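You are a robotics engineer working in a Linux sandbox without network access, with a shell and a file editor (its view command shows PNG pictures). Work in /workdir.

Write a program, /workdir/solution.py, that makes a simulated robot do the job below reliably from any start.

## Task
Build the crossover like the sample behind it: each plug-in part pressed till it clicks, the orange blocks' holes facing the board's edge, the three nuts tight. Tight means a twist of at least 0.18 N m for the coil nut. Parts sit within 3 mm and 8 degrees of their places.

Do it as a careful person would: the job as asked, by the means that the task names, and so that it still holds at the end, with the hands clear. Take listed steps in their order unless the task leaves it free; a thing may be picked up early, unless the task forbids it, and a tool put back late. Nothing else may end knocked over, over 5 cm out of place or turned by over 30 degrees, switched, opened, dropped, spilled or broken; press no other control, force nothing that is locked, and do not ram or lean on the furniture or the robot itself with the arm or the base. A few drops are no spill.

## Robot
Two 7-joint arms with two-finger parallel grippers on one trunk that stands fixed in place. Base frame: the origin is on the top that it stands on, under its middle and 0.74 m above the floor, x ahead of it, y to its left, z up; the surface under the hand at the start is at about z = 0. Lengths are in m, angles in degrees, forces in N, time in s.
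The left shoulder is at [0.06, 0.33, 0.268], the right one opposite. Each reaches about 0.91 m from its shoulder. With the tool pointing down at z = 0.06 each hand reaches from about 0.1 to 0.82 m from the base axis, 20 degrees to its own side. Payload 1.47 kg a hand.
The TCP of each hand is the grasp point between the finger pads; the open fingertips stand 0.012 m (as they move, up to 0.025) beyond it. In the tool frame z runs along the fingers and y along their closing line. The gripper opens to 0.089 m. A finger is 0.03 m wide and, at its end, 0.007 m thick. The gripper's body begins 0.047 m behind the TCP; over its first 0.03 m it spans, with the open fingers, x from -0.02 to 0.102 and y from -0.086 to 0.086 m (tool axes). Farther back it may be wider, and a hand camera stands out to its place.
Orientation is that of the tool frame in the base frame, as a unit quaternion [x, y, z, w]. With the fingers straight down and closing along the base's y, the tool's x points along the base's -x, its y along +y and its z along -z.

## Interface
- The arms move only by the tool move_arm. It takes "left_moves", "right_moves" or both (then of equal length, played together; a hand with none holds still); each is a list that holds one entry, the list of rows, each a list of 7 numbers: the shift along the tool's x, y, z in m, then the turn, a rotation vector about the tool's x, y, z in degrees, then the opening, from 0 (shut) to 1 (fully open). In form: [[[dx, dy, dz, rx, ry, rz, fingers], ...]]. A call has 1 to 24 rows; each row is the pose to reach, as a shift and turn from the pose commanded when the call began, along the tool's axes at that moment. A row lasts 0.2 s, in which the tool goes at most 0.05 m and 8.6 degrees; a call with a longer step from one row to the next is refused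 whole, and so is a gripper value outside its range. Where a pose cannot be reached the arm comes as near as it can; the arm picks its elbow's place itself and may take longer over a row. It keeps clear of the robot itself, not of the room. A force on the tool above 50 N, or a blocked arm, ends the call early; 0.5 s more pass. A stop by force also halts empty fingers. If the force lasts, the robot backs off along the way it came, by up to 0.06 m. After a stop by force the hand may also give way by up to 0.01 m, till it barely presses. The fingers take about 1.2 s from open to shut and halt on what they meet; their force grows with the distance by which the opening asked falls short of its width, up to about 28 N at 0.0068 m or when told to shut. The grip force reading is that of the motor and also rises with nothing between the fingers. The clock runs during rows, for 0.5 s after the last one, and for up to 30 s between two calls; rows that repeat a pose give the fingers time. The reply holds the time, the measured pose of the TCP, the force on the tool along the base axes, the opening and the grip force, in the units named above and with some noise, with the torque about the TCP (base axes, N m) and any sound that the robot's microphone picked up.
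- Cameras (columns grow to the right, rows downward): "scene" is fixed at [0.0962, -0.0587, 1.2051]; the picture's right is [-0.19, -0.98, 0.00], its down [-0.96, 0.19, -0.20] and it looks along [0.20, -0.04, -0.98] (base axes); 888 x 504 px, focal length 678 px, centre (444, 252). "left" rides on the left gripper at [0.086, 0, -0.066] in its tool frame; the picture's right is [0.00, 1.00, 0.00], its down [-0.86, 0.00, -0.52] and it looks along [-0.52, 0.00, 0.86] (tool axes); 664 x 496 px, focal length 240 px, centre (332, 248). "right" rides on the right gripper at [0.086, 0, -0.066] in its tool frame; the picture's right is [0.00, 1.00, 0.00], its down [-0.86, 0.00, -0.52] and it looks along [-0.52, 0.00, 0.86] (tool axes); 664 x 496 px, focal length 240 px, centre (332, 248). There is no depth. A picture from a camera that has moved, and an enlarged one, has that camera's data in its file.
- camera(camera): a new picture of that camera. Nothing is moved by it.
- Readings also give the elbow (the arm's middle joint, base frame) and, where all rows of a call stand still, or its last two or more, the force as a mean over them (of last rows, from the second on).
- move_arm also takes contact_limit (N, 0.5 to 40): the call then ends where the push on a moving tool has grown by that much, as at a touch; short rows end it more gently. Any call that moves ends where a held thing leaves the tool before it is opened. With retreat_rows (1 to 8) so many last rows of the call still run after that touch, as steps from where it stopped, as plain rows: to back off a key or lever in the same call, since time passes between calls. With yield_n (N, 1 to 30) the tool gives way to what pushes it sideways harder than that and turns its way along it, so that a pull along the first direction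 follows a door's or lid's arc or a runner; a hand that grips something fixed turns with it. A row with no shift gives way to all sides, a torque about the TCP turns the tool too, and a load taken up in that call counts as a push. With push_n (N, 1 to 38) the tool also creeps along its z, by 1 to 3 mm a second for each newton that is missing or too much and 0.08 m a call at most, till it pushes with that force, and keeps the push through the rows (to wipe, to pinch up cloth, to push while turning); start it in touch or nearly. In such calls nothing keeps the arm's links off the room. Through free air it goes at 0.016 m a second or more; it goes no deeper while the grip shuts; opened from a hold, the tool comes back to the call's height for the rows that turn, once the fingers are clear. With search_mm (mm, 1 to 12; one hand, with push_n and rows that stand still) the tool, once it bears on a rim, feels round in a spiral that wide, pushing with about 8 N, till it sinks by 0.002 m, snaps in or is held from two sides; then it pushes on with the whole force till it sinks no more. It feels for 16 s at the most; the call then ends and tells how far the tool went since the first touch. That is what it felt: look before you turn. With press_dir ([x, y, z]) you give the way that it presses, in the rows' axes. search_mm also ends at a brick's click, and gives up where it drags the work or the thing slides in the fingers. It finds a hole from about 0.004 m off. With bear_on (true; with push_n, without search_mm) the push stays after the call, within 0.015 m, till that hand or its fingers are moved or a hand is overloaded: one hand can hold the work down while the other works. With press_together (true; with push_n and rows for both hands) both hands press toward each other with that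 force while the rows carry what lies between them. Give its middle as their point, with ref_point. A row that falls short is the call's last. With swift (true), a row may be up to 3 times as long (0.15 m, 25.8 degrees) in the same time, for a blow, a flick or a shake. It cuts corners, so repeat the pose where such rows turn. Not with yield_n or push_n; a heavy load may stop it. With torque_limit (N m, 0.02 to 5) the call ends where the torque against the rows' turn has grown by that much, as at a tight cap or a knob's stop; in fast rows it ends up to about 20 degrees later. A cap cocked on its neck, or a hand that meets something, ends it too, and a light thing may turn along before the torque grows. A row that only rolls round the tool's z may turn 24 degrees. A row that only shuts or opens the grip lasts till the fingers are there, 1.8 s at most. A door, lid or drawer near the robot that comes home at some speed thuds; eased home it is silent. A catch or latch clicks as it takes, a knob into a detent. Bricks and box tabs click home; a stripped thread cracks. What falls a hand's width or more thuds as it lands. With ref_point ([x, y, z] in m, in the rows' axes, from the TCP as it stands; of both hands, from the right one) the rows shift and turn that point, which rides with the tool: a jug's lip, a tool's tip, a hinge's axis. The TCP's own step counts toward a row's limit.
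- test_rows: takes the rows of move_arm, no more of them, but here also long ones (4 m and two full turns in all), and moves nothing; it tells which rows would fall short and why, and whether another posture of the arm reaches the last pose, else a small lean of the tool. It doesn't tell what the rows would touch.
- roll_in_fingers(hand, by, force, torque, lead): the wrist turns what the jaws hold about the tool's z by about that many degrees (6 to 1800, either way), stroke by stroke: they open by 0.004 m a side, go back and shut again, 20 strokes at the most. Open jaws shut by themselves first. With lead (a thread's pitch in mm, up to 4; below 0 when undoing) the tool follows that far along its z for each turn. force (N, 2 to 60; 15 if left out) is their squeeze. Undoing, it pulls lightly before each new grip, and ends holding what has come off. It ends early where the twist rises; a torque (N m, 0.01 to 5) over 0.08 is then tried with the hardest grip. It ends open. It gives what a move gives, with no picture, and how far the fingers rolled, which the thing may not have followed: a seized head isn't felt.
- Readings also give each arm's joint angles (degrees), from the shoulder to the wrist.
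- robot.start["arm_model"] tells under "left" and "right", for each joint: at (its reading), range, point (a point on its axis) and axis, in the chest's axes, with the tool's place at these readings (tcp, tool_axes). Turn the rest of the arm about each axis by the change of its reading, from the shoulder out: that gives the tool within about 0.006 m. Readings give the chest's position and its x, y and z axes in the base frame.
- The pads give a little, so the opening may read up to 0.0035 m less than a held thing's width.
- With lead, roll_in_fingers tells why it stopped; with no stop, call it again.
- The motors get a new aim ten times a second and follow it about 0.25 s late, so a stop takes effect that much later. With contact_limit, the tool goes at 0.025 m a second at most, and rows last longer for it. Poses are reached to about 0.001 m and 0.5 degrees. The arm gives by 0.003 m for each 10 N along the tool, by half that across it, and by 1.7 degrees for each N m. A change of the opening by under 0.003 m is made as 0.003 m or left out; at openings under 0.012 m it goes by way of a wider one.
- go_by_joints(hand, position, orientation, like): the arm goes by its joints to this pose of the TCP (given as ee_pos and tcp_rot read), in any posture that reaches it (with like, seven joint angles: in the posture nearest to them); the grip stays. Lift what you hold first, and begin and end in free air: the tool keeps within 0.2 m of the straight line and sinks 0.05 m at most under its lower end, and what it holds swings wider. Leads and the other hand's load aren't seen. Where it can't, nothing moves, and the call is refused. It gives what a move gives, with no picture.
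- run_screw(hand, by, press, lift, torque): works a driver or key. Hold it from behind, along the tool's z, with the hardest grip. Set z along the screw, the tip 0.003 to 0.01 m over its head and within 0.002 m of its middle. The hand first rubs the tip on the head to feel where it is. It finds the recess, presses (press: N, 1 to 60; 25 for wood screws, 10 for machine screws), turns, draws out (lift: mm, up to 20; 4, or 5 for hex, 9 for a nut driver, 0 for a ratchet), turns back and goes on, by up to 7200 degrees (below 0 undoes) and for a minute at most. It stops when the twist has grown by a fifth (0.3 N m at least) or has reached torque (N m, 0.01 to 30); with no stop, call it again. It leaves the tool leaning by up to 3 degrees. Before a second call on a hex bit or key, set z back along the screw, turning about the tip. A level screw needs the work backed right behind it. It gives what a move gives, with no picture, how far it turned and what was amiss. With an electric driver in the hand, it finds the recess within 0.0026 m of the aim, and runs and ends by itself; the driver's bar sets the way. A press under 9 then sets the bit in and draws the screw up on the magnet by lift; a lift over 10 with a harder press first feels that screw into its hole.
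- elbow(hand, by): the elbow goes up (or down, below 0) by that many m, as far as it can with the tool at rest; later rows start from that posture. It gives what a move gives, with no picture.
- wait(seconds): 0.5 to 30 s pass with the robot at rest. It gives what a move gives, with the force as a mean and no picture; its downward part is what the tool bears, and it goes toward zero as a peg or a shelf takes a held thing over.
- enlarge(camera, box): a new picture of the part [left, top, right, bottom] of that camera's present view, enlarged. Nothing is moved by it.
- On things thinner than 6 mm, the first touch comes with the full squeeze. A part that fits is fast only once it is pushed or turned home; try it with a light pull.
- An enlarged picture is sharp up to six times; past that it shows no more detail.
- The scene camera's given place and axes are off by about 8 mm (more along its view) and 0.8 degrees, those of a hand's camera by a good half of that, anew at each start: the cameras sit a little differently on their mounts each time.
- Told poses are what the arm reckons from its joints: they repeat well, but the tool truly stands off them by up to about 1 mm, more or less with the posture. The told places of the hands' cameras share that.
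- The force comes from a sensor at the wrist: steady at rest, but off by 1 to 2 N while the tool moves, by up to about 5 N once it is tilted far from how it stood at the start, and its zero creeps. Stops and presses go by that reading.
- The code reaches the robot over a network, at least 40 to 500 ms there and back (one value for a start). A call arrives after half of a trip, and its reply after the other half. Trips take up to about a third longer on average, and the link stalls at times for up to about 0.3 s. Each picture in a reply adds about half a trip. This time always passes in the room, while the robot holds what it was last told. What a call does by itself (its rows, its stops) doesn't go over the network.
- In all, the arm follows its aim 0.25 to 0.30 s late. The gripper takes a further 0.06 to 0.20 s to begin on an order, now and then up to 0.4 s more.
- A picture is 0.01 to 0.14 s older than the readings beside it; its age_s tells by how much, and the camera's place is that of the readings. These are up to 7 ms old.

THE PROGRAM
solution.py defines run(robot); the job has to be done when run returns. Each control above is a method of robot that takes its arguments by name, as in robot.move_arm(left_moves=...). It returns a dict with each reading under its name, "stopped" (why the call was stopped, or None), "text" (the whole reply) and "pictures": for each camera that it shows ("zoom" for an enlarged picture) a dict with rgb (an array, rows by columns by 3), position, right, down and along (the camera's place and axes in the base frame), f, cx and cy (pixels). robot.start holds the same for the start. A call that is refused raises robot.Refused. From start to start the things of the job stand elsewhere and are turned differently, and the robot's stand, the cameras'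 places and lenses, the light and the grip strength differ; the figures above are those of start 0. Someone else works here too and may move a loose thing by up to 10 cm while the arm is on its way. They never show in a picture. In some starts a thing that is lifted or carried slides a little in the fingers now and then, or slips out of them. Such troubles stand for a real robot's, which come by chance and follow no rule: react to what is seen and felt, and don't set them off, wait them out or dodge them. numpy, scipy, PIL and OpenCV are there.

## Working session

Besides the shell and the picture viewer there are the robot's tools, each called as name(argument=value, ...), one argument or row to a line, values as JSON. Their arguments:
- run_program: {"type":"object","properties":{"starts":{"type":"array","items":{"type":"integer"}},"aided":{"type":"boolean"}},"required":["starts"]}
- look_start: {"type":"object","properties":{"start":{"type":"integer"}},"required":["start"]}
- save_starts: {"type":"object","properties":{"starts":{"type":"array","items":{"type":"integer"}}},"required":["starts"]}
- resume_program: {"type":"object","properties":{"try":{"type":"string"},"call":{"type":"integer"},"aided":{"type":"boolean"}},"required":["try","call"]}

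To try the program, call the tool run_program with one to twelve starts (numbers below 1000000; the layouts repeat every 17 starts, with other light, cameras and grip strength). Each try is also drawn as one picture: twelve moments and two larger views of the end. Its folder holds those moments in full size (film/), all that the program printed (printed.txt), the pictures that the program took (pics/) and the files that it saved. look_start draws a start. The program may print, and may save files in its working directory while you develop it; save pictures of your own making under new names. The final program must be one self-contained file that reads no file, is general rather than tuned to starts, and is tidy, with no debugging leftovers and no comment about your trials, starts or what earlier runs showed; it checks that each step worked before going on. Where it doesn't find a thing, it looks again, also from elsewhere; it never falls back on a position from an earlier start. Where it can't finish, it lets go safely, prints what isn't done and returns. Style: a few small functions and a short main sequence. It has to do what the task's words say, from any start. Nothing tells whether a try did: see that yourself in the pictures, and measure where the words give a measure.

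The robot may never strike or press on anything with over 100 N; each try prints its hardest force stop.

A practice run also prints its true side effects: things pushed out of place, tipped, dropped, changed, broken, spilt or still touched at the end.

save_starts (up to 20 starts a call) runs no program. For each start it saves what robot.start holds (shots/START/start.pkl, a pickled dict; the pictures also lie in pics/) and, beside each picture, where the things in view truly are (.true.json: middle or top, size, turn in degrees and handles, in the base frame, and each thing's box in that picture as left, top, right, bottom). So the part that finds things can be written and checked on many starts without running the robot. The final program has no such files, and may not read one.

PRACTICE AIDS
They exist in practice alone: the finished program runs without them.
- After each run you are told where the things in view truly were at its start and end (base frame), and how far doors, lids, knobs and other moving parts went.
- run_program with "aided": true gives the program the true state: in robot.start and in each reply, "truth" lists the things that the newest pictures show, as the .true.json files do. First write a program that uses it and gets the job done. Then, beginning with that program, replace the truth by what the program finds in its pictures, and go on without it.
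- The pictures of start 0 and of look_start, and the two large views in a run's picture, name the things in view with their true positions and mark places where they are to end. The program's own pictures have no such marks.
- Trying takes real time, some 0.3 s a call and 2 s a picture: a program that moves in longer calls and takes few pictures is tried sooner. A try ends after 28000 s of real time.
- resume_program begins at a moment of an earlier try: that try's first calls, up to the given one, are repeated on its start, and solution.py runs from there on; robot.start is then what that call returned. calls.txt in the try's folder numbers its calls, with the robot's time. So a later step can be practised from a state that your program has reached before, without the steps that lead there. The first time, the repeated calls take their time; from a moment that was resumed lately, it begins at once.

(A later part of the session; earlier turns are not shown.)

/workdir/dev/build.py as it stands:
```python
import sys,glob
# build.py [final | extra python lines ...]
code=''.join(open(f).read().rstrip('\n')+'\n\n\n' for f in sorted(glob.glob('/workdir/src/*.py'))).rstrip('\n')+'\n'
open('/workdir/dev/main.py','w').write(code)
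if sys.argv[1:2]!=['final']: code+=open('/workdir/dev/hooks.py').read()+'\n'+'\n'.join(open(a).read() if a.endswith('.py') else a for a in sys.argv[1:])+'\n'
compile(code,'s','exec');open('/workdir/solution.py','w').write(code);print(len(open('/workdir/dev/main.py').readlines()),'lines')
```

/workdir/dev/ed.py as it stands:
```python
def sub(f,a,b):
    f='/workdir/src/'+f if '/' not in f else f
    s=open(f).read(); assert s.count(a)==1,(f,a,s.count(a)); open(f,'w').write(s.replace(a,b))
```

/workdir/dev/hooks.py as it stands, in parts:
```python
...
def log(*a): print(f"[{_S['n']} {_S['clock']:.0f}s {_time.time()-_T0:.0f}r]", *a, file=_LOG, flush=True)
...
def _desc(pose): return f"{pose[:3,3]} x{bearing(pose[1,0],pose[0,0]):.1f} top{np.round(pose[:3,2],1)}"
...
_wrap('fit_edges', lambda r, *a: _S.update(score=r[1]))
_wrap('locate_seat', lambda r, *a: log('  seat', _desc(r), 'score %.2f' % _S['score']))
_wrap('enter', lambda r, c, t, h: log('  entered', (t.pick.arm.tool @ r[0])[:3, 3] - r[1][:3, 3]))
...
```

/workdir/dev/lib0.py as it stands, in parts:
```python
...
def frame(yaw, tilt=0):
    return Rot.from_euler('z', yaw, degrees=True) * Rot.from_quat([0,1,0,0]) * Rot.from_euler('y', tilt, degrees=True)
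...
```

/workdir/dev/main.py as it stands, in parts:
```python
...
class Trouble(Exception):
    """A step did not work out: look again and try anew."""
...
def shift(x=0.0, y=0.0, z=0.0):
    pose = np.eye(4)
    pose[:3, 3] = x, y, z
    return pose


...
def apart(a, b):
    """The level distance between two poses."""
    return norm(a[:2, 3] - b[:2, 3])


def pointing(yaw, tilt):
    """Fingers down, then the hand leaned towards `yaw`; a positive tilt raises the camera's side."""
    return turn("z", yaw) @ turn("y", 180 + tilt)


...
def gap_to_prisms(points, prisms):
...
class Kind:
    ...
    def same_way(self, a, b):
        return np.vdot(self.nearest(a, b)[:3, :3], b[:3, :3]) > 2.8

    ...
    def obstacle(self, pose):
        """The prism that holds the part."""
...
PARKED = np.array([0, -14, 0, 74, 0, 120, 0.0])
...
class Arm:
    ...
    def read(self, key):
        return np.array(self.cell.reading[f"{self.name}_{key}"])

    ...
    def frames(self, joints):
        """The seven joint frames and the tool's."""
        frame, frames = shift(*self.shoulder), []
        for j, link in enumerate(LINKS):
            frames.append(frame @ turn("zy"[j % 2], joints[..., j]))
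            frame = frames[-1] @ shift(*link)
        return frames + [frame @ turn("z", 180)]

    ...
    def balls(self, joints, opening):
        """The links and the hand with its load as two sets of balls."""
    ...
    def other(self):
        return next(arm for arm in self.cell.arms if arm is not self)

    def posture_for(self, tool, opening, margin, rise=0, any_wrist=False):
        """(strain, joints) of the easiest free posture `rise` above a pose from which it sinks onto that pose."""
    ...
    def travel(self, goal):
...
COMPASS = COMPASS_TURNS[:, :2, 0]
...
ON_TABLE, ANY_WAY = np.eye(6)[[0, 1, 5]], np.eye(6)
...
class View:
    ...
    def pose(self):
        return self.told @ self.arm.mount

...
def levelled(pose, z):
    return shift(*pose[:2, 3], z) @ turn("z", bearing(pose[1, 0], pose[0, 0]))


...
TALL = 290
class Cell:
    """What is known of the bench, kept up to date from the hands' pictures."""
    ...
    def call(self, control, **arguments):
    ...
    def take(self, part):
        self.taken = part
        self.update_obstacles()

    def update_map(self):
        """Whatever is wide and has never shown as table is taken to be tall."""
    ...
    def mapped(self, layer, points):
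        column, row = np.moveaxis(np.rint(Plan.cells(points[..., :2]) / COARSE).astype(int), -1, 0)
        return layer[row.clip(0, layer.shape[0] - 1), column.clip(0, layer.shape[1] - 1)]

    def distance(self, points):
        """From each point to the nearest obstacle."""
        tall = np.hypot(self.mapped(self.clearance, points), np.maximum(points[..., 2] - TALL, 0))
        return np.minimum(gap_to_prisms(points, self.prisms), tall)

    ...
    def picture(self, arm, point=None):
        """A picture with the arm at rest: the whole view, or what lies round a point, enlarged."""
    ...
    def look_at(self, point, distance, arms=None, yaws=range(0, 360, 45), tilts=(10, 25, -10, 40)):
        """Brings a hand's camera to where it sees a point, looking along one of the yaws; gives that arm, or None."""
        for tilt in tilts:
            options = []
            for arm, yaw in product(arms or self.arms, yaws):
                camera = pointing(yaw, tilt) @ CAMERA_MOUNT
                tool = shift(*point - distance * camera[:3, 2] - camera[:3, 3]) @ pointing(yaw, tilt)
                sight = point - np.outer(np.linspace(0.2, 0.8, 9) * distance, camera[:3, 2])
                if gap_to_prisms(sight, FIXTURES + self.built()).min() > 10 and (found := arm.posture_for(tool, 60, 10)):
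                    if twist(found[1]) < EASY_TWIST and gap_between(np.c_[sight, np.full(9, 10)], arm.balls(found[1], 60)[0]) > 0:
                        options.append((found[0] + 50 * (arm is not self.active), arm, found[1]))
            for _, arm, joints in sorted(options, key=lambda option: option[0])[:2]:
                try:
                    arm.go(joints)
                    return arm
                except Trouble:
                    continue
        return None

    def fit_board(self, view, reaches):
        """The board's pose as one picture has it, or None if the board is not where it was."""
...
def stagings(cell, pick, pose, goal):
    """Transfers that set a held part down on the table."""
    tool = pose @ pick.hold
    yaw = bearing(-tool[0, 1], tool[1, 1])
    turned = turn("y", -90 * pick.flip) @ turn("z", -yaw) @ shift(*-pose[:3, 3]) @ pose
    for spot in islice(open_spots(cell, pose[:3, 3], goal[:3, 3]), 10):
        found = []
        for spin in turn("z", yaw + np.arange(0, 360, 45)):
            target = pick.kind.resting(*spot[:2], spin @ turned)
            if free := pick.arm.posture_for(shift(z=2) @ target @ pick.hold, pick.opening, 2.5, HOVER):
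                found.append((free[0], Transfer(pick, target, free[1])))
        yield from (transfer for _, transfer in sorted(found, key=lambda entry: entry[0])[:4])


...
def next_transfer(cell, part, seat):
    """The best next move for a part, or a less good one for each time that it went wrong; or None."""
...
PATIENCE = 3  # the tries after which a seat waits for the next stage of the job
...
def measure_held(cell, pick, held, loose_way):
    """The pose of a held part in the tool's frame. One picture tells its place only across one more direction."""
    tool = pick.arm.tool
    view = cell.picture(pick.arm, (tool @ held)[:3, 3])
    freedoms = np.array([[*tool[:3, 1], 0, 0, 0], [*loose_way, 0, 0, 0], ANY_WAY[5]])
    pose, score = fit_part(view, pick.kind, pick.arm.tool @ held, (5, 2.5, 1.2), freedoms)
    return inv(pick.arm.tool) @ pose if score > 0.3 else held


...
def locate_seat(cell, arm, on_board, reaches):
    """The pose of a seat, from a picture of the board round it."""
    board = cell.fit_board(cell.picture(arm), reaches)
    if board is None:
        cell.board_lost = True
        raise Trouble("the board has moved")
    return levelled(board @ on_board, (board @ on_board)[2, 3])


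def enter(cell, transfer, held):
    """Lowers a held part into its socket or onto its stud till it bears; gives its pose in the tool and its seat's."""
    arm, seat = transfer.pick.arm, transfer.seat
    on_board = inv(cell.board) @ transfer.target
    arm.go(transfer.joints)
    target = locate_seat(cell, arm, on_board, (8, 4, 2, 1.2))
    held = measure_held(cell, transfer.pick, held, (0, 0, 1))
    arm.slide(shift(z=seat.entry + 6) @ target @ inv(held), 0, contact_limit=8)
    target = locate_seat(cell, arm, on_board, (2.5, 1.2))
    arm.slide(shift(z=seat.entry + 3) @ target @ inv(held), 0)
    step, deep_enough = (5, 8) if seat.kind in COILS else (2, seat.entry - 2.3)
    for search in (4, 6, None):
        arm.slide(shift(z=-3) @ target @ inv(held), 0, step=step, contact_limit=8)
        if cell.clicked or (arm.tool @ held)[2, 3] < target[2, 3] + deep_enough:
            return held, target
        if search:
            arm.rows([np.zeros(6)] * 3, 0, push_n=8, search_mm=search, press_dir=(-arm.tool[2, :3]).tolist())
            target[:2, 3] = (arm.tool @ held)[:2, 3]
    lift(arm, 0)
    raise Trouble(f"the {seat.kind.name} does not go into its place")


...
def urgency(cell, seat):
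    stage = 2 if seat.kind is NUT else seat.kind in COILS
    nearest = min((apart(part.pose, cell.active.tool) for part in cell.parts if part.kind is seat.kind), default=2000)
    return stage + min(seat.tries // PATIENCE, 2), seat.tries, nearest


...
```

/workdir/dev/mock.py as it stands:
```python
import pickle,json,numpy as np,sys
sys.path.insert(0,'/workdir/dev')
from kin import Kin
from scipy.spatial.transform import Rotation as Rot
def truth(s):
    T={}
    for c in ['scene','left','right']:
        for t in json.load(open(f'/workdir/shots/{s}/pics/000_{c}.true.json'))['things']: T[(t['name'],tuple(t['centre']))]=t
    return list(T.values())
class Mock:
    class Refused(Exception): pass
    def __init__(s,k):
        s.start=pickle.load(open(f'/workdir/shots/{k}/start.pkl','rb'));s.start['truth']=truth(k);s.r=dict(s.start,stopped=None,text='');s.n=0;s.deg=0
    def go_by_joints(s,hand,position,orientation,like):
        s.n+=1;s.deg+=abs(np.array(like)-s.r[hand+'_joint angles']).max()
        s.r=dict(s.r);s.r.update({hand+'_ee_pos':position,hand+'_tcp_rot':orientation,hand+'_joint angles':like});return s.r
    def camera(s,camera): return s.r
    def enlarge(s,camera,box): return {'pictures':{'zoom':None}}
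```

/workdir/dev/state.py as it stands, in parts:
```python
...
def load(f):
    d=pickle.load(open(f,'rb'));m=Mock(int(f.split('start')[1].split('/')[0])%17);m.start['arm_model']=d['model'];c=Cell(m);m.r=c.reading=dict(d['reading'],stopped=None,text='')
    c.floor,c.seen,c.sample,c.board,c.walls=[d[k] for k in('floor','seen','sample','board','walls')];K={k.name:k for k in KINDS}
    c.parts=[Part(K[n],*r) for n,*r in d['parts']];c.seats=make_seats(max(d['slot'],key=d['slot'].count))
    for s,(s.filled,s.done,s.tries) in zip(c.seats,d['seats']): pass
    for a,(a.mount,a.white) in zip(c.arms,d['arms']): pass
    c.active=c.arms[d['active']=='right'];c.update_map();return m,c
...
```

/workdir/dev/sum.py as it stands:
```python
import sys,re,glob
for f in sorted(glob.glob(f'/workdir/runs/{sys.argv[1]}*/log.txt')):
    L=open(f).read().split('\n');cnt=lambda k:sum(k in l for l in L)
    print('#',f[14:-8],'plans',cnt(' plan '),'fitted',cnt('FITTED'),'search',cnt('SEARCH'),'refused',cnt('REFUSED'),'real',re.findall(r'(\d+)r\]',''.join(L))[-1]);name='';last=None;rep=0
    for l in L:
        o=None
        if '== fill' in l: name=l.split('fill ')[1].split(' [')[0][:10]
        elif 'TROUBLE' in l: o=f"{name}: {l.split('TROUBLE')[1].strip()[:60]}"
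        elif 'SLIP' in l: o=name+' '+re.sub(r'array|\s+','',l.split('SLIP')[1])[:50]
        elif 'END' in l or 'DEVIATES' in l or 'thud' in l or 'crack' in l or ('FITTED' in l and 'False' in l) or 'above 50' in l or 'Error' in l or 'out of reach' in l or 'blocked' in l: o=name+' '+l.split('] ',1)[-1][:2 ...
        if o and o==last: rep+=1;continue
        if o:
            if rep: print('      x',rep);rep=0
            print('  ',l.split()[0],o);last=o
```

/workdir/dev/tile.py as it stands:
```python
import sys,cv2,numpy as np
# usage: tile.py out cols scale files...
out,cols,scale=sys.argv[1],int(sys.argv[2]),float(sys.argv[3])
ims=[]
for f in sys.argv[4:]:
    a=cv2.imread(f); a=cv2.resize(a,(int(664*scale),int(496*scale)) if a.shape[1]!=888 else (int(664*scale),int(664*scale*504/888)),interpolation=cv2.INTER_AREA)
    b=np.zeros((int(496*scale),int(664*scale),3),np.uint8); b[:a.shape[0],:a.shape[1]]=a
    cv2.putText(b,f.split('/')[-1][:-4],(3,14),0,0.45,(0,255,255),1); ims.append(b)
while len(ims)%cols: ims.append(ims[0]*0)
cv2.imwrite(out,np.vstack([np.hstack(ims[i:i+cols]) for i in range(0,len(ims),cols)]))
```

View /tmp/a.png

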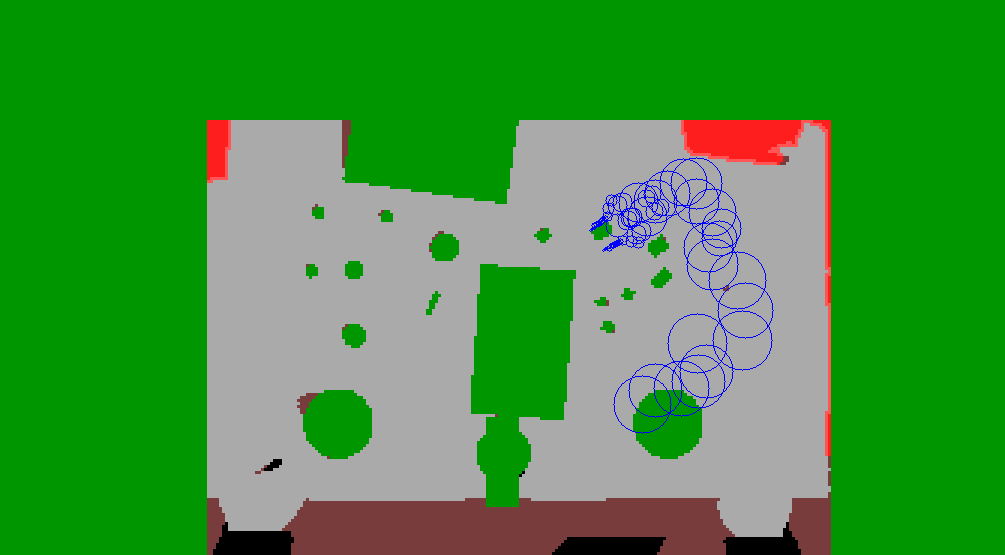

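```bash
cd /workdir; python dev/sum.py 033 | cut -c1-150 | grep -v "level link: the level link does not\|END \[\]" | head -120
```

```text
# 033_start44 plans 33 fitted 16 search 8 refused 0 real 1946
   [562 red film c: the red film capacitor slipped out
   [563 red film c go_by_joints[(([376.,-227.,95.]),0.0)]stopped(righ
      x 1
# 033_start51 plans 41 fitted 16 search 13 refused 1 real 2288
   [145 terminal b: found no way to bring the terminal block to its place
   [165 terminal b: the fingers did not get the terminal block
   [895 terminal b: found no way to bring the terminal block to its place
   [925 terminal b: the board has moved
   [988 terminal b: the terminal block does not click
   [1012 coil nut    . go_by_joints left  [306.3 -19.8 136.4] F [0.8, 0.4, -0.5] w25.6 j7 -125 ['DEVIATES [  -5.   -1.   59.  134.    2.   47. -126.] 
   [1144 coil nut: the board has moved
# 033_start52 plans 36 fitted 16 search 4 refused 1 real 1998
   [158 round capa: the round capacitor slipped out
   [159 round capa move_arm[(([460.,-140.,74.]),28.400000000000002)]s
   [180 level link: the fingers did not get the level link
   [392 terminal b: the terminal block slipped out
   [393 terminal b go_by_joints[(([361.,-344.,98.]),0.0)]stopped(righ
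   [510 terminal b: the terminal block slipped out
   [511 terminal b go_by_joints[(([364.,-384.,75.]),0.0)]stopped(righ
   [647 round capa: the round capacitor slipped out
   [648 round capa go_by_joints[(([396.,-77.,104.]),0.0)]stopped(righ
# 033_start66 plans 39 fitted 16 search 8 refused 0 real 2133
   [144 power resi: found no power resistor where one seemed to be
      x 1
   [573 yellow fil: the yellow film capacitor does not go into its place
   [614 level link: the level link has moved
   [814 small coil: the fingers did not get the small coil
   [880 small coil: found no way to bring the small coil to its place
      x 1
# 033_start68 plans 49 fitted 16 search 16 refused 4 real 2604
   [140 terminal b: found no way to bring the terminal block to its place
   [435 power resi: the fingers did not get the power resistor
      x 1
   [707 power resi: the power resistor is no longer there
   [859 medium coi: the medium coil slipped out
   [860 medium coi move_arm[(([177.,99.,95.]),17.2)]stoppedinrow3(rig
   [942 terminal b: found no way to bring the terminal block to its place
# 033_start80 plans 39 fitted 16 search 6 refused 0 real 2069
   [139 power resi: the fingers did not get the power resistor
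   [319 round capa: the round capacitor slipped out
   [320 round capa move_arm[(([411.,106.,95.]),0.0)]stoppedinrow3(rig
   [501 red film c: found no way to bring the red film capacitor to its place
   [552 terminal b: the terminal block slipped out
   [553 terminal b go_by_joints[(([238.,-259.,84.]),0.0)]stopped(left
   [855 red film c: found no way to bring the red film capacitor to its place
# 033_start81 plans 47 fitted 16 search 17 refused 22 real 2619
      x 4
# 033_start82 plans 38 fitted 16 search 6 refused 1 real 2036
   [309 power resi: found no way to bring the power resistor to its place
   [426 level link: found no way to bring the level link to its place
   [534 red film c: the fingers did not get the red film capacitor
   [537 red film c: the red film capacitor is no longer there
   [676 power resi: found no way to bring the power resistor to its place
   [690 level link: found no way to bring the level link to its place
   [704 power resi: found no way to bring the power resistor to its place
# 033_start83 plans 33 fitted 16 search 4 refused 0 real 1897
   [679 small coil: the fingers did not get the small coil
   [726 medium coi: the medium coil slipped out
   [727 medium coi move_arm[(([564.,324.,95.]),26.4)]stoppedinrow3(le
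   [742 medium coi: the fingers did not get the medium coil
   [778 small coil: found no way to bring the small coil to its place
      x 1
   [955 coil nut    . go_by_joints left  [316.2  -2.1 126. ] F [-0.7, 0.2, -0.8] w25.2 j7 44 ['DEVIATES [ 54.  -1.  -2. 136.  -0.  45.  45.] [-33.  -0
# 033_start84 plans 32 fitted 16 search 13 refused 0 real 2217
   [176 power resi: the power resistor does not go into its place
   [293 round capa    . go_by_joints right  [ 438.8 -207.5   99. ] F [0.0, 0.3, 0.5] w40.8 j7 -141 ['the right wrist leant on something, up to 13 N', 
   [293 round capa: the arm did not get to where it was sent
   [589 yellow fil: the yellow film capacitor has moved
   [592 yellow fil: the yellow film capacitor is no longer there
   [752 yellow fil: the yellow film capacitor does not go into its place
   [1006 coil nut    . go_by_joints left  [140.7 -88.1 126.1] F [0.0, 0.4, -0.5] w26.0 j7 -46 ['DEVIATES [  0.   1.  79. 135.  -1.  45. -45.] [ 40.  -
# 033_start97 plans 34 fitted 16 search 8 refused 0 real 2001
   [52     . go_by_joints right  [272.4  15.9 144.4] F [-0.7, -0.5, 0.1] w88.8 j7 137 ['DEVIATES [104.  -1. -41. 131. -10.  56. 138.] [-50.   0.  50. 
   [270 power resi: the power resistor is no longer there
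   [356 terminal b: the fingers did not get the terminal block
   [480 red film c: found no way to bring the red film capacitor to its place
      x 1
# 033_start99 plans 43 fitted 16 search 9 refused 1 real 2224
   [16     . go_by_joints left  [246.7 -40.2 143.8] F [-1.1, -0.3, -0.2] w88.8 j7 141 ['DEVIATES [ 86.   1. -20. 129.  -8.  57. 141.] [-35.  -0.  35. 
   [204 round capa: the round capacitor has moved
   [345 power resi: found no way to bring the power resistor to its place
   [383 level link: found no way to bring the level link to its place
   [655 power resi: found no way to bring the power resistor to its place
   [670 level link: found no way to bring the level link to its place
   [774 power resi: found no way to bring the power resistor to its place
   [861 power resi: found no way to bring the power resistor to its place
```

```bash
cd /workdir; show(){ awk -v a=$2 -v b=$3 '{n=substr($1,2)+0} n>=a && n<=b' runs/033_start$1/log.txt | grep -v likely | cut -c1-250; echo; }; show 51 150 166; show 51 905 926; show 51 965 990; show 51 1130 1146; show 80 125 140; show 68 425 460; show 52 160 181; show 97 345 357; show 83 665 680
```

```text
[157 262s 257r] inspected [ 277.6 -324.3   11. ] x-100.9 top[0. 0. 1.] flips 0 [('terminal ', array([0.4, 1.3, 0. ]), -101.0, 0)]
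[157 262s 257r] plan 0.3s left FIT tilt 0 w 16/32 to [183.6 -52.2] q [-73.  53.   2.  58.  -2.  68.  30.] [-54.  -2. -18. 141.  -1.  41.  18.]
[165 278s 266r] TROUBLE the fingers did not get the terminal block
[165 278s 266r] == fill terminal block [-18. -70.] try 0

[905 1478s 1248r] inspected [ 106.1 -180.6   11. ] x-88.1 top[0. 0. 1.] flips 0 [('terminal ', array([0.9, 1.6, 0. ]), -88.0, 0)]
[905 1478s 1249r] plan 0.5s right FIT tilt 25 w 16/32 to [182.4   0.2] q [ 30. -47.  54. 164.  26.  76. -39.] [ 70.   7.   5. 127.  -8.  70. -12.]
[920 1504s 1267r]   seat [181.9  -0.6  20.1] x-89.4 top[0. 0. 1.] score 0.72
[922 1506s 1269r]   held [ 6.4  0.2 27. ] d [-0.   0.2 -0. ] yaw 1.2 score 0.78 w 16.0 [('terminal ', array([-1.2, -1.1, -0. ]), -89.0, 0)]
[925 1510s 1273r] TROUBLE the board has moved

[965 1584s 1331r]   held [ 6.5  1.  27.2] d [0.1 1.  0.2] yaw 4.6 score 0.74 w 16.0 [('terminal ', array([-1. ,  0.6,  0.8]), -89.0, 0)]
[968 1589s 1336r]   seat [181.3  -0.6  20.1] x-89.7 top[0. 0. 1.] score 0.55
[970 1592s 1338r]    . move_arm left 8 [180.9   4.9  54.6] F [0.9, 0.7, 0.2] w16.0 j7 78 ['stopped in row 4 (left hand): touch']
[971 1609s 1367r]    . move_arm left SEARCH [181.1   4.6  53. ] F [2.0, -4.1, 5.9] w16.0 j7 75 ['the left tool went since the first touch: [0.0004, -0.0002, -0.0016]']
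[972 1610s 1368r]    . move_arm left 8 [181.1   4.6  53.1] F [1.0, 0.7, 1.8] w16.0 j7 75 ['stopped in row 2 (left hand): touch']
[973 1627s 1396r]    . move_arm left SEARCH [187.    6.5  51.9] F [0.5, -0.7, 3.0] w16.0 j7 74 ['the left tool went since the first touch: [0.0056, 0.0019, -0.0009]']
[974 1628s 1398r]    . move_arm left 8 [186.9   6.7  51.9] F [0.7, 0.6, 1.3] w16.0 j7 74 ['stopped in row 3 (left hand): touch']
[974 1628s 1398r]   entered [-0.1  0.2  3.5]
[975 1630s 1401r]    . move_arm left 22 [186.8   7.   52. ] F [0.8, 0.8, 0.6] w16.0 j7 74 ['stopped in row 6 (left hand): touch']
[976 1632s 1403r]    . move_arm left 31 [186.8   7.2  52. ] F [1.0, 1.0, 0.0] w16.0 j7 74 ['stopped in row 7 (left hand): touch']
[981 1640s 1409r]    . move_arm left 8 [188.9  10.7  66. ] F [0.5, 0.5, 0.2] w0.0 j7 80 ['stopped in row 5 (left hand): touch']
[982 1642s 1412r]    . move_arm left 25 [187.2  11.6  65.4] F [-6.6, 11.9, 25.5] w0.0 j7 80 ['stopped in row 7 (left hand): touch']
[983 1644s 1416r]    . move_arm left 35 [188.7  10.7  65.3] F [0.5, 1.5, 3.0] w0.0 j7 80 ['stopped in row 9 (left hand): touch']
[988 1653s 1422r] TROUBLE the terminal block does not click

[1136 2116s 1939r]   held [-0.3  0.3 21.2] d [-0.3  0.3  0. ] yaw 0.2 score 0.61 w 25.6 [('coil nut', array([0.1, 1. , 0.6]), -167.0, 0)]
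[1144 2128s 1949r] TROUBLE the board has moved

[126 240s 239r]   FITTED yellow film capacitor True
[126 240s 239r] == fill power resistor [112.  10.] try 0
[131 247s 245r] inspected [219.4 220.4   6. ] x148.7 top[0.5 0.9 0. ] flips 1 [('power res', array([ 0.6,  0.6, -0. ]), 149.0, 90)]
[131 247s 247r] plan 1.2s right SHIFT tilt 0 w 19/35 to [440. -60.] q [ 74.  28.  -0. 102.   0.  50. 105.] [  39.   11.   -3.  128.    1.   41. -114.]
[139 265s 255r] TROUBLE the fingers did not get the power resistor
[139 265s 255r] == fill power resistor [112. -28.] try 0

[435 747s 618r] TROUBLE the fingers did not get the power resistor
[435 747s 618r] == fill red film capacitor [ 45. -12.] try 0
[441 756s 626r] inspected [ 424.  -496.4    7. ] x-167.8 top[-0.2  1.  -0. ] flips 1 [('film capa', array([-1. , -0.6, -0. ]), -168.0, 90)]
[441 756s 630r] plan 1.6s right SHIFT tilt 0 w 27/43 to [ 360. -360.] q [ 65.  -8. -90. 142. -13.  39.  63.] [ -6. -19.   0. 161.   0.  38.  72.]
[454 783s 649r] == fill red film capacitor [ 45. -12.] try 0
[459 788s 655r] inspected [ 360.5 -359.5    7. ] x-167.9 top[-0.2  1.  -0. ] flips 1 [('film capa', array([-0.5, -1.5, -0. ]), -168.0, 90)]
[459 788s 656r] plan 1.0s right FLIP tilt 60 w 27/43 to [ 360. -360.] q [ 55.   3. -21. 153. -57.  70. 156.] [  2.   7.  -3. 131.  -6.  71.  -9.]

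[166 268s 267r]   FALLEN round capacitor None []
[166 268s 267r] == fill level link [ 42. -68.] try 0
[172 278s 276r] inspected [ 508.5 -300.3    6.5] x83.5 top[ 1.  -0.1  0. ] flips 1 []
[172 278s 281r] plan 1.6s right SHIFT tilt 0 w 21/37 to [ 380. -340.] q [ 12.   8.  -8. 132.   2.  40.  99.] [  2. -15.  -4. 158.  -2.  38.  96.]
[180 293s 288r] TROUBLE the fingers did not get the level link
[180 293s 288r] == fill round capacitor [-70. -12.] try 0

[348 591s 516r] inspected [ 320.7 -223.6   11. ] x-119.4 top[0. 0. 1.] flips 0 [('terminal ', array([-0.7,  0.6,  0. ]), -120.0, 0)]
[348 591s 516r] plan 0.3s left FIT tilt 0 w 16/32 to [188.9  87.2] q [-64.  35.  -2.  90.   1.  55.  54.] [-28. -34. -38. 164. -28.  48.  45.]
[356 608s 524r] TROUBLE the fingers did not get the terminal block
[356 608s 524r] == fill terminal block [-18. -70.] try 0

[665 1190s 983r] inspected [ 87.9 225.   11. ] x60.0 top[0. 0. 1.] flips 0 [('small coi', array([-0.9,  1. ,  0. ]), -112.0, 0)]
[665 1190s 986r] plan 2.6s left SHIFT tilt 60 w 38/54 to [ 320. -160.] q [ 18.  43. -79. 145.  22.  93. 144.] [ -57.   20.   12.  130. -101.   53.  144.]
[677 1213s 1002r]    . move_arm left  [100.6 201.3  28.1] F [0.5, 0.3, 0.7] w0.0 j7 -141 ['stopped in row 2 (left hand): the held thing left the tool; the commanded pose is now the measured one']
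[679 1216s 1004r] TROUBLE the fingers did not get the small coil
[679 1216s 1004r] == fill large coil [-102.   55.] try 0
```

```bash
cd /workdir; for s in 51:terminal 80:power 68:power 52:level 97:terminal 82:red; do echo "## $s"; awk -v k=${s#*:} '/== fill/{on=($0~k)} on && /inspected|TROUBLE/' runs/033_start${s%:*}/log.txt | grep -B1 -A3 "did not get the" | cut -c1-150; done; grep -n -B12 -A1 "1144 2128s" runs/033_start51/log.txt | head -20 | cut -c1-200
```

```text
## 51:terminal
[157 262s 257r] inspected [ 277.6 -324.3   11. ] x-100.9 top[0. 0. 1.] flips 0 [('terminal ', array([0.4, 1.3, 0. ]), -101.0, 0)]
[165 278s 266r] TROUBLE the fingers did not get the terminal block
[172 288s 281r] inspected [ 296.1 -365.9    8. ] x-167.5 top[-0.2  1.   0. ] flips 1 [('terminal ', array([-1.1, -0.1,  0. ]), -167.0, 90)]
[192 327s 307r] inspected [ 341.5 -420.6    8. ] x-167.7 top[-0.2  1.   0. ] flips 1 [('terminal ', array([-0.5, -0.4,  0. ]), -168.0, 90)]
[224 380s 337r] inspected [ 440.2 -379.7   11. ] x57.1 top[0. 0. 1.] flips 0 [('terminal ', array([-0.2, -0.3,  0. ]), 57.0, 0)]
## 80:power
[131 247s 245r] inspected [219.4 220.4   6. ] x148.7 top[0.5 0.9 0. ] flips 1 [('power res', array([ 0.6,  0.6, -0. ]), 149.0, 90)]
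[139 265s 255r] TROUBLE the fingers did not get the power resistor
[144 271s 265r] inspected [ 376.8 -339.6    6. ] x-138.8 top[-0.7  0.8 -0. ] flips 1 [('power res', array([ 0.2,  0.6, -0. ]), -139.0, 90)]
[160 299s 287r] inspected [ 379.7 -341.1    6. ] x175.8 top[ 0.1  1.  -0. ] flips 1 [('power res', array([ 0.3,  1.1, -0. ]), 176.0, 90)]
[182 336s 311r] inspected [ 379.9 -340.5    9.5] x-94.1 top[0. 0. 1.] flips 0 [('power res', array([0.1, 0.5, 0.5]), -94.0, 0)]
## 68:power
[424 725s 605r] inspected [401.1 160.5   9.5] x-105.4 top[0. 0. 1.] flips 0 [('power res', array([-0.1, -1.5,  0.5]), -105.0, 0)]
[435 747s 618r] TROUBLE the fingers did not get the power resistor
[707 1221s 1027r] TROUBLE the power resistor is no longer there
[712 1227s 1033r] inspected [312.3 184.9   9.5] x75.1 top[0. 0. 1.] flips 0 [('power res', array([ 0.7, -0.9,  0.5]), -105.0, 0)]
## 52:level
[172 278s 276r] inspected [ 508.5 -300.3    6.5] x83.5 top[ 1.  -0.1  0. ] flips 1 []
[180 293s 288r] TROUBLE the fingers did not get the level link
[523 878s 755r] inspected [ 449.2 -279.5    6.5] x165.9 top[0.2 1.  0. ] flips 1 []
[539 902s 773r] inspected [ 381.  -340.1    6.5] x167.1 top[0.2 1.  0. ] flips 1 []
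[562 938s 797r] inspected [ 381.2 -339.6   10.5] x-103.3 top[0. 0. 1.] flips 0 []
## 97:terminal
[348 591s 516r] inspected [ 320.7 -223.6   11. ] x-119.4 top[0. 0. 1.] flips 0 [('terminal ', array([-0.7,  0.6,  0. ]), -120.0, 0)]
[356 608s 524r] TROUBLE the fingers did not get the terminal block
[361 614s 532r] inspected [ 269.6 -338.6    8. ] x-49.9 top[-0.8 -0.6  0. ] flips 1 [('terminal ', array([-0.6,  1.6,  0. ]), -50.0, 90)]
[377 641s 551r] inspected [ 441.1 -161.1    8. ] x-49.5 top[-0.8 -0.6  0. ] flips 1 [('terminal ', array([-1.1,  1.1,  0. ]), -50.0, 90)]
[399 674s 577r] inspected [ 440.7 -162.    11. ] x-4.3 top[0. 0. 1.] flips 0 [('terminal ', array([-0.7,  1. ,  0. ]), -5.0, 0)]
## 82:red
[524 914s 746r] inspected [ 359.2 -300.9   12.5] x-13.1 top[0. 0. 1.] flips 0 [('film capa', array([-0.2,  0.9,  0.5]), -13.0, 0)]
[534 934s 756r] TROUBLE the fingers did not get the red film capacitor
[537 937s 759r] TROUBLE the red film capacitor is no longer there
[556 971s 784r] inspected [ 302.1 -345.2   12.5] x165.9 top[0. 0. 1.] flips 0 [('film capa', array([-0.1, -0.8,  0.5]), -14.0, 0)]
341-[1107 2034s 1853r]    . roll_in_fingers right 150 [ 307.6 -112.6   67.5] F [0.5, 0.4, 0.3] w38.4 j7 153 ['fingers rolled: 150.0', 'strokes: 2']
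342-[1109 2045s 1868r]    . roll_in_fingers right 150 [ 307.5 -112.8   67.1] F [0.8, 0.3, 0.3] w38.4 j7 153 ['fingers rolled: 150.0', 'strokes: 2']
343-[1111 2056s 1884r]    . roll_in_fingers right 150 [ 307.8 -112.8   66.5] F [0.8, 0.5, 0.7] w38.4 j7 153 ['fingers rolled: 150.0', 'strokes: 2']
344-[1113 2067s 1900r]    . roll_in_fingers right 150 [ 307.9 -112.6   66. ] F [0.5, 0.4, 0.5] w38.4 j7 153 ['fingers rolled: 150.0', 'strokes: 2']
345-[1115 2084s 1919r]    . roll_in_fingers right 150 [ 308.  -113.1   65.5] F [0.6, 0.4, 0.4] w38.4 j7 88 ['fingers rolled: 62.0', 'strokes: 3', 'stopped: the twist at the wrist rose to the torque as
346-[1115 2084s 1919r]   tightened True
347-[1117 2086s 1920r]   FITTED coil nut True
348-[1117 2086s 1920r] == fill coil nut [78. 55.] try 0
349-[1122 2092s 1925r]   likely [8.6 6.5 5.9 5.5]
350-[1122 2092s 1925r] inspected [401.8 270.4   8.5] x12.4 top[0. 0. 1.] flips 0 [('coil nut', array([-0.8, -0.4,  0.5]), -167.0, 0)]
351-[1122 2092s 1926r] plan 0.9s left FIT tilt 0 w 26/42 to [ 309.6 -198.6] q [ -4. -10.  -6. 152.  -2.  38.   9.] [-63.  28.  -2.  97.   1.  56.  -6.]
352-[1136 2116s 1939r]   held [-0.3  0.3 21.2] d [-0.3  0.3  0. ] yaw 0.2 score 0.61 w 25.6 [('coil nut', array([0.1, 1. , 0.6]), -167.0, 0)]
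353:[1144 2128s 1949r] TROUBLE the board has moved
354-[1156 2147s 1964r] == fill coil nut [78. 55.] try 1
```

```bash
cd /workdir; python dev/tile.py /tmp/t1.png 2 1.0 runs/033_start51/o0920_board.jpg runs/033_start51/o0925_board.jpg runs/033_start51/o1141_board.jpg runs/033_start51/o1144_board.jpg 2>&1 | tail -1; ls runs/033_start51/o11[34]*
```

```text
AttributeError: 'NoneType' object has no attribute 'shape'
runs/033_start51/o1132_hover.jpg
runs/033_start51/o1136_held.jpg
runs/033_start51/o1144_board.jpg
```

```bash
cd /workdir; python dev/tile.py /tmp/t1.png 3 0.9 runs/033_start51/o0920_board.jpg runs/033_start51/o0925_board.jpg runs/033_start51/o1144_board.jpg; grep -h "  seat " runs/033_*/log.txt | awk '{print $NF}' | sort -n | awk '{a[NR]=$1} END{for(i=1;i<=12;i++) printf "%s ",a[i]; print "...", a[int(NR/10)], a[int(NR/2)], NR}'
```

```text
0.40 0.40 0.42 0.43 0.44 0.45 0.46 0.48 0.48 0.49 0.50 0.50 ... 0.58 0.70 441
```

View /tmp/t1.png

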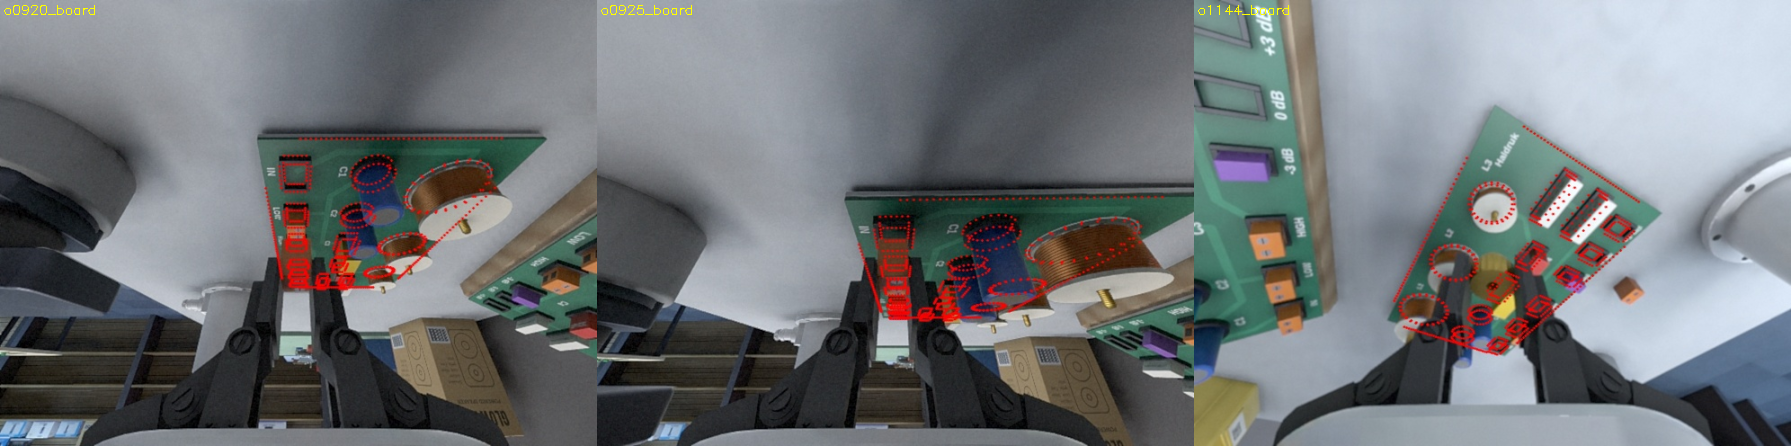

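```bash
cd /workdir; grep REFUSED runs/033_start81/log.txt | cut -c1-330 | awk 'NR<=3 || NR%6==0'; cat dev/plantest.py | head -50
```

```text
[428 735s 577r] REFUSED go_by_joints it found no way there; nothing moved {'position': [0.3, -0.35, 0.13], 'like': [70.07, 53.13, 0.9, 55.15, -1.46, 64.45, -50.95]}
[430 739s 579r] REFUSED go_by_joints it found no way there; nothing moved {'position': [0.2, -0.32, 0.11], 'like': [66.78, 59.62, 7.38, 46.64, 16.44, 84.7, 63.0]}
[446 794s 636r] REFUSED go_by_joints it found no way there; nothing moved {'position': [0.3, -0.35, 0.13], 'like': [70.07, 53.13, 0.9, 55.15, -1.46, 64.45, -50.95]}
[671 1181s 956r] REFUSED go_by_joints it found no way there; nothing moved {'position': [0.2, -0.32, 0.11], 'like': [70.66, 59.24, -1.8, 46.81, 23.99, 85.86, 60.0]}
[748 1369s 1146r] REFUSED go_by_joints it found no way there; nothing moved {'position': [0.42, -0.36, 0.1], 'like': [65.69, 56.15, -0.75, 60.52, -17.75, 42.99, -138.0]}
[941 1726s 1484r] REFUSED go_by_joints it found no way there; nothing moved {'position': [0.34, -0.35, 0.16], 'like': [66.64, 52.98, 1.32, 51.22, 0.61, 65.28, -38.81]}
import sys,time;sys.path.insert(0,'/workdir/dev')
from mock import *
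exec(open('/workdir/dev/main.py').read());np.set_printoptions(precision=0,suppress=True,linewidth=200)
def world(k):
    m=Mock(k);c=Cell(m)
    for a in c.arms:
        t=a.frames(PARKED)[7];m.go_by_joints(a.name,t[:3,3]/1e3,Rot.from_matrix(t[:3,:3]).as_quat(),PARKED*a.signs)
    c.reading=m.r;c.active=c.arms[1]
    for t in truth(k):
        p=np.array(t['centre'])*1e3;s=np.array(t['size'])*1e3
        if 'board' in t['name']: c.board=shift(*p[:2],BOARD_TOP)@turn('z',t['yaw']);continue
        kind=min(KINDS,key=lambda K:norm(np.sort(K.size)-np.sort(s)))
        if 'sample' in t['name']: continue
        c.parts.append(Part(kind,kind.resting(*p[:2],turn('z',t['yaw'])@turn('x',t['tilt']))))
    x=max(c.board[0,3]+190,430);near=[p.pose[0,3]+30 for p in c.parts if abs(p.pose[1,3]-c.board[1,3])<180];x=max([x]+near)
    c.sample=shift(x+25,c.board[1,3])@turn('z',-90);c.seats=make_seats(LINK_SLOTS[0])
    c.seen[:]=True;c.floor[:]=(c.grid[...,0]<560)|(abs(c.grid[...,1]-c.board[1,3])<600);c.floor&=(c.grid[...,0]>-100)&(c.grid[...,0]<760)
    c.update_map();return m,c
def settle(m,c,a,q):
    t=a.frames(q)[7];c.reading=m.go_by_joints(a.name,t[:3,3]/1e3,Rot.from_matrix(t[:3,:3]).as_quat(),q*a.signs)
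if __name__=='__main__':
  for k in map(int,sys.argv[1:] or range(17)):
    m,c=world(k);out=[];T=0;n=0;fl=0;tmax=0
    for seat in sorted(c.seats,key=lambda s:2 if s.kind is NUT else s.kind in COILS):
        ps=[p for p in c.parts if p.kind is seat.kind]
        if not ps: ps=[Part(seat.kind,seat.kind.resting(*next(open_spots(c,np.zeros(3),np.array([400,-300,0])))[:2],np.eye(4)))];c.parts+=ps
        p=ps[0];c.taken=p;c.update_obstacles();p0=p.pose[:2,3].copy()
        try:
            for i in range(8):
                t=time.time();tr=next_transfer(c,p,seat);tmax=max(tmax,time.time()-t);T+=time.time()-t;n+=1;fl+=tr is not None and int(twist(tr.pick.joints)>60)+int(twist(tr.joints)>60)
                if tr is None:
                    t=time.time();d=next(drags(c,p),None);out.append(('DRAG',seat.kind.name[:9],p.pose[:2,3].copy(),'%.1fs'%(time.time()-t),d and (d[0].name,d[3])))
                    if d is None: raise Trouble()
                    p.pose=shift(*0.45*d[3])@p.pose;continue
                p.pose=tr.target;c.active=tr.pick.arm
                if tr.seat: break
            else: out.append(('LOOP',seat.kind.name,p0))
        except Trouble as e: out.append((seat.kind.name[:10],p0,i,'seat',(c.board@seat.pose)[:2,3]))
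        c.parts.remove(p);c.taken=None;seat.filled=True;c.update_obstacles()
    print(k,'n',n,'flipped',fl,'t %.0f max %.1f'%(T,tmax),*out,flush=True)
```

```bash
cd /workdir/dev; python - <<'E'
from ed import sub
sub('g_job.py','''    """The pose of a held part in the tool's frame. One picture tells its place only across one more direction."""''',
'''    """The pose of a held part in the tool's frame, fitted along the fingers' closing line and one more direction."""''')
sub('g_job.py',"[*loose_way, 0, 0, 0], ANY_WAY[5]])","[*loose_way, 0, 0, 0]])")
sub('g_job.py','''    """The pose of a seat, from a picture of the board round it."""
    board = cell.fit_board(cell.picture(arm), reaches)
    if board is None:
        cell.board_lost = True
        raise Trouble("the board has moved")
    return levelled(board @ on_board, (board @ on_board)[2, 3])
''','''    """The pose of a seat, from a picture of the board round it; or None."""
    board = cell.fit_board(cell.picture(arm), reaches)
    return None if board is None else levelled(board @ on_board, (board @ on_board)[2, 3])
''')
sub('g_job.py','''    target = locate_seat(cell, arm, on_board, (8, 4, 2, 1.2))
''','''    if (target := locate_seat(cell, arm, on_board, (8, 4, 2, 1.2))) is None:
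        cell.board_lost = True
        raise Trouble("the board has moved")
''')
sub('g_job.py','''    target = locate_seat(cell, arm, on_board, (2.5, 1.2))
''','''    if (closer := locate_seat(cell, arm, on_board, (2.5, 1.2))) is not None:
        target = closer
''')
sub('g_job.py',"return stage + min(seat.tries // PATIENCE, 2), seat.tries, nearest","return stage + (seat.tries >= PATIENCE) + (seat.tries >= 3 * PATIENCE), seat.tries, nearest")
sub('g_job.py','''        except Trouble:
            seat.tries += 1''','''        except (Trouble, cell.robot.Refused):
            seat.tries += 1''')
sub('e_cell.py','''        """From each point to the nearest obstacle."""
        tall = np.hypot(self.mapped(self.clearance, points), np.maximum(points[..., 2] - TALL, 0))
''','''        """From each point to the nearest obstacle; tall things may be wider above than at their foot."""
        z = points[..., 2]
        tall = np.hypot(self.mapped(self.clearance, points), np.maximum(z - TALL, 0)) - np.clip(z / 7, 0, 25)
''')
sub('f_plan.py','''            if free := pick.arm.posture_for(shift(z=2) @ target''','''            if pick.kind.same_way(target, pose) and apart(target, pose) < 50:
                continue
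            if free := pick.arm.posture_for(shift(z=2) @ target''')
sub('../dev/hooks.py',"log('  seat', _desc(r), 'score","log('  seat', r is not None and _desc(r), 'score") if False else None
s=open('hooks.py').read().replace("log('  seat', _desc(r), 'score","log('  seat', r is not None and _desc(r), 'score");open('hooks.py','w').write(s)
E
cd ..; python dev/build.py; awk 'length>120' dev/main.py | wc -l; awk 'length>120 {print length}' dev/main.py | sort -n | uniq -c | tr '\n' ' '
```

```text
1567 lines
15
      1 121       1 122       1 123       3 124       2 125       2 127       3 128       1 130       1 148 
```

```bash
cd /workdir; cat > dev/tall_test.py <<'E'
import sys,glob;sys.path.insert(0,'/workdir/dev')
from state import *
best={}
for d in sorted(glob.glob('/workdir/runs/0[23]*_start*')):
    fs=sorted(glob.glob(d+'/s0*.pkl'))
    if len(fs)>5: best[int(d.split('start')[1])%17]=fs[0]
for k in sorted(best):
    if k%2!=int(sys.argv[1]): continue
    try: m,c=load(best[k])
    except Exception as e: print(k,'load',e); continue
    out=[]
    for p in c.parts:
        cl=c.mapped(c.clearance,p.pose[:2,3])
        if cl<200:
            seat=next(s for s in c.seats if s.kind is p.kind); c.take(p)
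            tr=next_transfer(c,p,seat); c.take(None)
            out.append(f"{p.kind.name[:6]}{p.pose[:2,3].round()} cl{cl:.0f} {'ok' if tr else 'NONE'}")
    print(k,best[k][14:26],*out,flush=True)
E
(python dev/tall_test.py 0 & python dev/tall_test.py 1; wait) | sort -n | cut -c1-400
```

```text
0 033_start68/ red fi[ 423. -497.] cl146 ok level [ 351. -583.] cl193 ok coil n[402. 270.] cl126 ok power [429. 183.] cl184 ok
1 033_start52/
2 027_start19/ yellow[ 493. -531.] cl145 ok small [603. 125.] cl170 ok coil n[ 699. -641.] cl0 NONE
3 027_start20/ level [ 465. -445.] cl127 ok power [354. 485.] cl194 ok
4 029_start38/ medium[390. 362.] cl161 ok power [625. 613.] cl0 NONE
5 029_start39/ level [585.  36.] cl155 ok yellow[520.  -6.] cl144 ok coil n[436. 759.] cl113 ok large [612. 550.] cl173 ok
6 029_start23/ red fi[ 508. -384.] cl170 ok
7 027_start24/ large [364. 549.] cl191 ok power [ 577. -249.] cl73 ok coil n[ 859. -454.] cl0 NONE
8 026_start42/ coil n[457. 271.] cl160 ok power [830. 407.] cl0 NONE
9 029_start43/ medium[399. 337.] cl170 ok round [ 428. -506.] cl180 ok
10 033_start44/ small [491. 459.] cl106 ok red fi[ 425. -356.] cl179 ok power [ 598. -571.] cl0 NONE round [ 575. -265.] cl118 NONE
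11 030_start28/ coil n[558.  51.] cl141 NONE coil n[540.  46.] cl151 ok small [ 487. -700.] cl111 ok round [ 565. -632.] cl91 ok power [ 496. -712.] cl103 NONE
12 033_start97/ medium[617. 226.] cl169 ok coil n[427. 390.] cl192 ok coil n[438. 409.] cl176 ok
13 033_start81/ coil n[410. 152.] cl140 ok
14 033_start99/ large [395. 364.] cl138 ok
15 033_start83/ red fi[ 454. -248.] cl154 ok power [ 506. -338.] cl84 ok
16 033_start84/ coil n[480. 369.] cl197 ok yellow[ 415. -309.] cl190 ok power [ 317. -452.] cl188 ok
```

```bash
cd /workdir; cat > /tmp/t.py <<'E'
import sys,glob;sys.path.insert(0,'/workdir/dev')
from state import *
def old(self,points):
    tall = np.hypot(self.mapped(self.clearance, points), np.maximum(points[..., 2] - TALL, 0))
    return np.minimum(gap_to_prisms(points, self.prisms), tall)
new=Cell.distance
for d,xy in (('033_start44',(575,-265)),('030_start28',(496,-712)),('030_start28',(558,51))):
    f=sorted(glob.glob('/workdir/runs/'+d+'/s0*.pkl'))[0]
    for nm,fn in (('old',old),('new',new)):
        Cell.distance=fn
        m,c=load(f);p=min(c.parts,key=lambda p:norm(p.pose[:2,3]-xy))
        seat=next(s for s in c.seats if s.kind is p.kind); c.take(p)
        print(d,nm,p.kind.name,p.pose[:3,3],p.pose[:3,2],bool(next_transfer(c,p,seat)))
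E
python /tmp/t.py; python - <<'E'
import json
for k in (10,11):
    d=json.load(open(f'/workdir/shots/{k}/pics/000_scene.true.json'))
    d=d if isinstance(d,list) else d.get('things',d)
    print(k,[(t['name'][:7],t['centre'][:2]) for t in d if t['centre'][0]>0.48])
E
```

```text
033_start44 old round capacitor [ 574.6 -264.6   12.5] [0.1 1.  0. ] True
033_start44 new round capacitor [ 574.6 -264.6   12.5] [0.1 1.  0. ] False
030_start28 old power resistor [ 496.2 -711.5    6. ] [0.7 0.7 0. ] False
030_start28 new power resistor [ 496.2 -711.5    6. ] [0.7 0.7 0. ] False
030_start28 old coil nut [558.1  51.3   8.5] [0. 0. 1.] False
030_start28 new coil nut [558.1  51.3   8.5] [0. 0. 1.] False
10 [('small c', [0.494, 0.458]), ('round c', [0.574, -0.265])]
11 [('small c', [0.514, -0.071]), ('coil nu', [0.557, 0.052]), ('round c', [0.563, -0.631]), ('film ca', [0.519, -0.516]), ('power r', [0.494, -0.71])]
```

```bash
cd /workdir; cat > /tmp/t.py <<'E'
import sys,glob,json;sys.path.insert(0,'/workdir/dev')
from state import *
res=[]
for d in glob.glob('/workdir/runs/033_*'):
    m,c=load(sorted(glob.glob(d+'/s0*.pkl'))[3])
    for f in glob.glob(d+'/pics/*_left.json')+glob.glob(d+'/pics/*_right.json'):
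        if int(f.split('/')[-1].split('_')[0])<90: continue
        j=json.load(open(f)); other=c.arms[0] if 'right' in f.split('/')[-1] else c.arms[1]
        l,h=other.balls(PARKED,89)
        R=np.array([j['right'],j['down'],j['along']]); p=(l[15,:3]-1e3*np.array(j['position']))@R.T
        if p[2]>0:
            u=p[:2]/p[2]*j['f']
            if abs(u[0])<290 and -215<u[1]<150: res.append((norm(p),f,other,j))
res.sort(key=lambda r:r[0]); print(len(res),[round(r[0]) for r in res[:10]])
ims=[]
for r in res[:6]:
    _,f,o,j=r;a=cv2.imread(f[:-5]+'.png');a=cv2.resize(a,None,fx=2,fy=2)
    R=np.array([j['right'],j['down'],j['along']]);l,h=o.balls(PARKED,89)
    for b in l[11:]:
        ray=b[:3]-1e3*np.array(j['position']);ac=np.linalg.svd(ray[None])[2][1:]
        p=(ray+b[3]*COMPASS@ac)@R.T;cv2.polylines(a,[np.int32(2*(p[:,:2]/p[:,2:]*j['f']+[j['cx'],j['cy']]))],True,(0,0,255),1)
    p=(l[15,:3]-1e3*np.array(j['position']))@R.T;u=np.int32(2*(p[:2]/p[2]*j['f']+[j['cx'],j['cy']]))
    a=cv2.copyMakeBorder(a,200,200,200,200,0);ims.append(a[u[1]:u[1]+400,u[0]:u[0]+400])
if ims: cv2.imwrite('/tmp/a.png',np.hstack(ims[:4]))
E
python /tmp/t.py; python - <<'E'
import json;print(json.load(open('/workdir/runs/033_start84/pics/285_right.json')))
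E
```

```text
0 []
{'position': [0.201, -0.0103, 0.1749], 'right': [-0.0898, -0.9959, -0.0016], 'down': [-0.8531, 0.076, 0.5163], 'along': [-0.5141, 0.0478, -0.8564], 'f': 239.7, 'cx': 332.0, 'cy': 248.0, 'age_s': 0.043}
```

```bash
cd /workdir; cat > dev/exp_wrist.py <<'E'
def run(robot):
    c=Cell(robot); L,R=c.arms; c.active=R; c.floor[:]=True; c.update_map()
    R.travel(R.posture_for(shift(330,-120,330)@pointing(90,-35),60,5)[1])
    for i,(yaw,tilt) in enumerate(((0,0),(0,45),(180,20),(90,0))):
        pose=shift(330,230,420)@pointing(yaw,tilt)@shift(z=247)
        L.travel(L.posture_for(pose,60,5)[1]); c.call('wait',seconds=0.5)
        p=c.call('camera',camera='right')['pictures']['right']
        _pickle.dump((p,L.joints,L.frames(L.joints),L.balls(L.joints,89),L.signs),open(f'w{i}.pkl','wb'))
E
python dev/build.py dev/exp_wrist.py
```

```text
1567 lines
```

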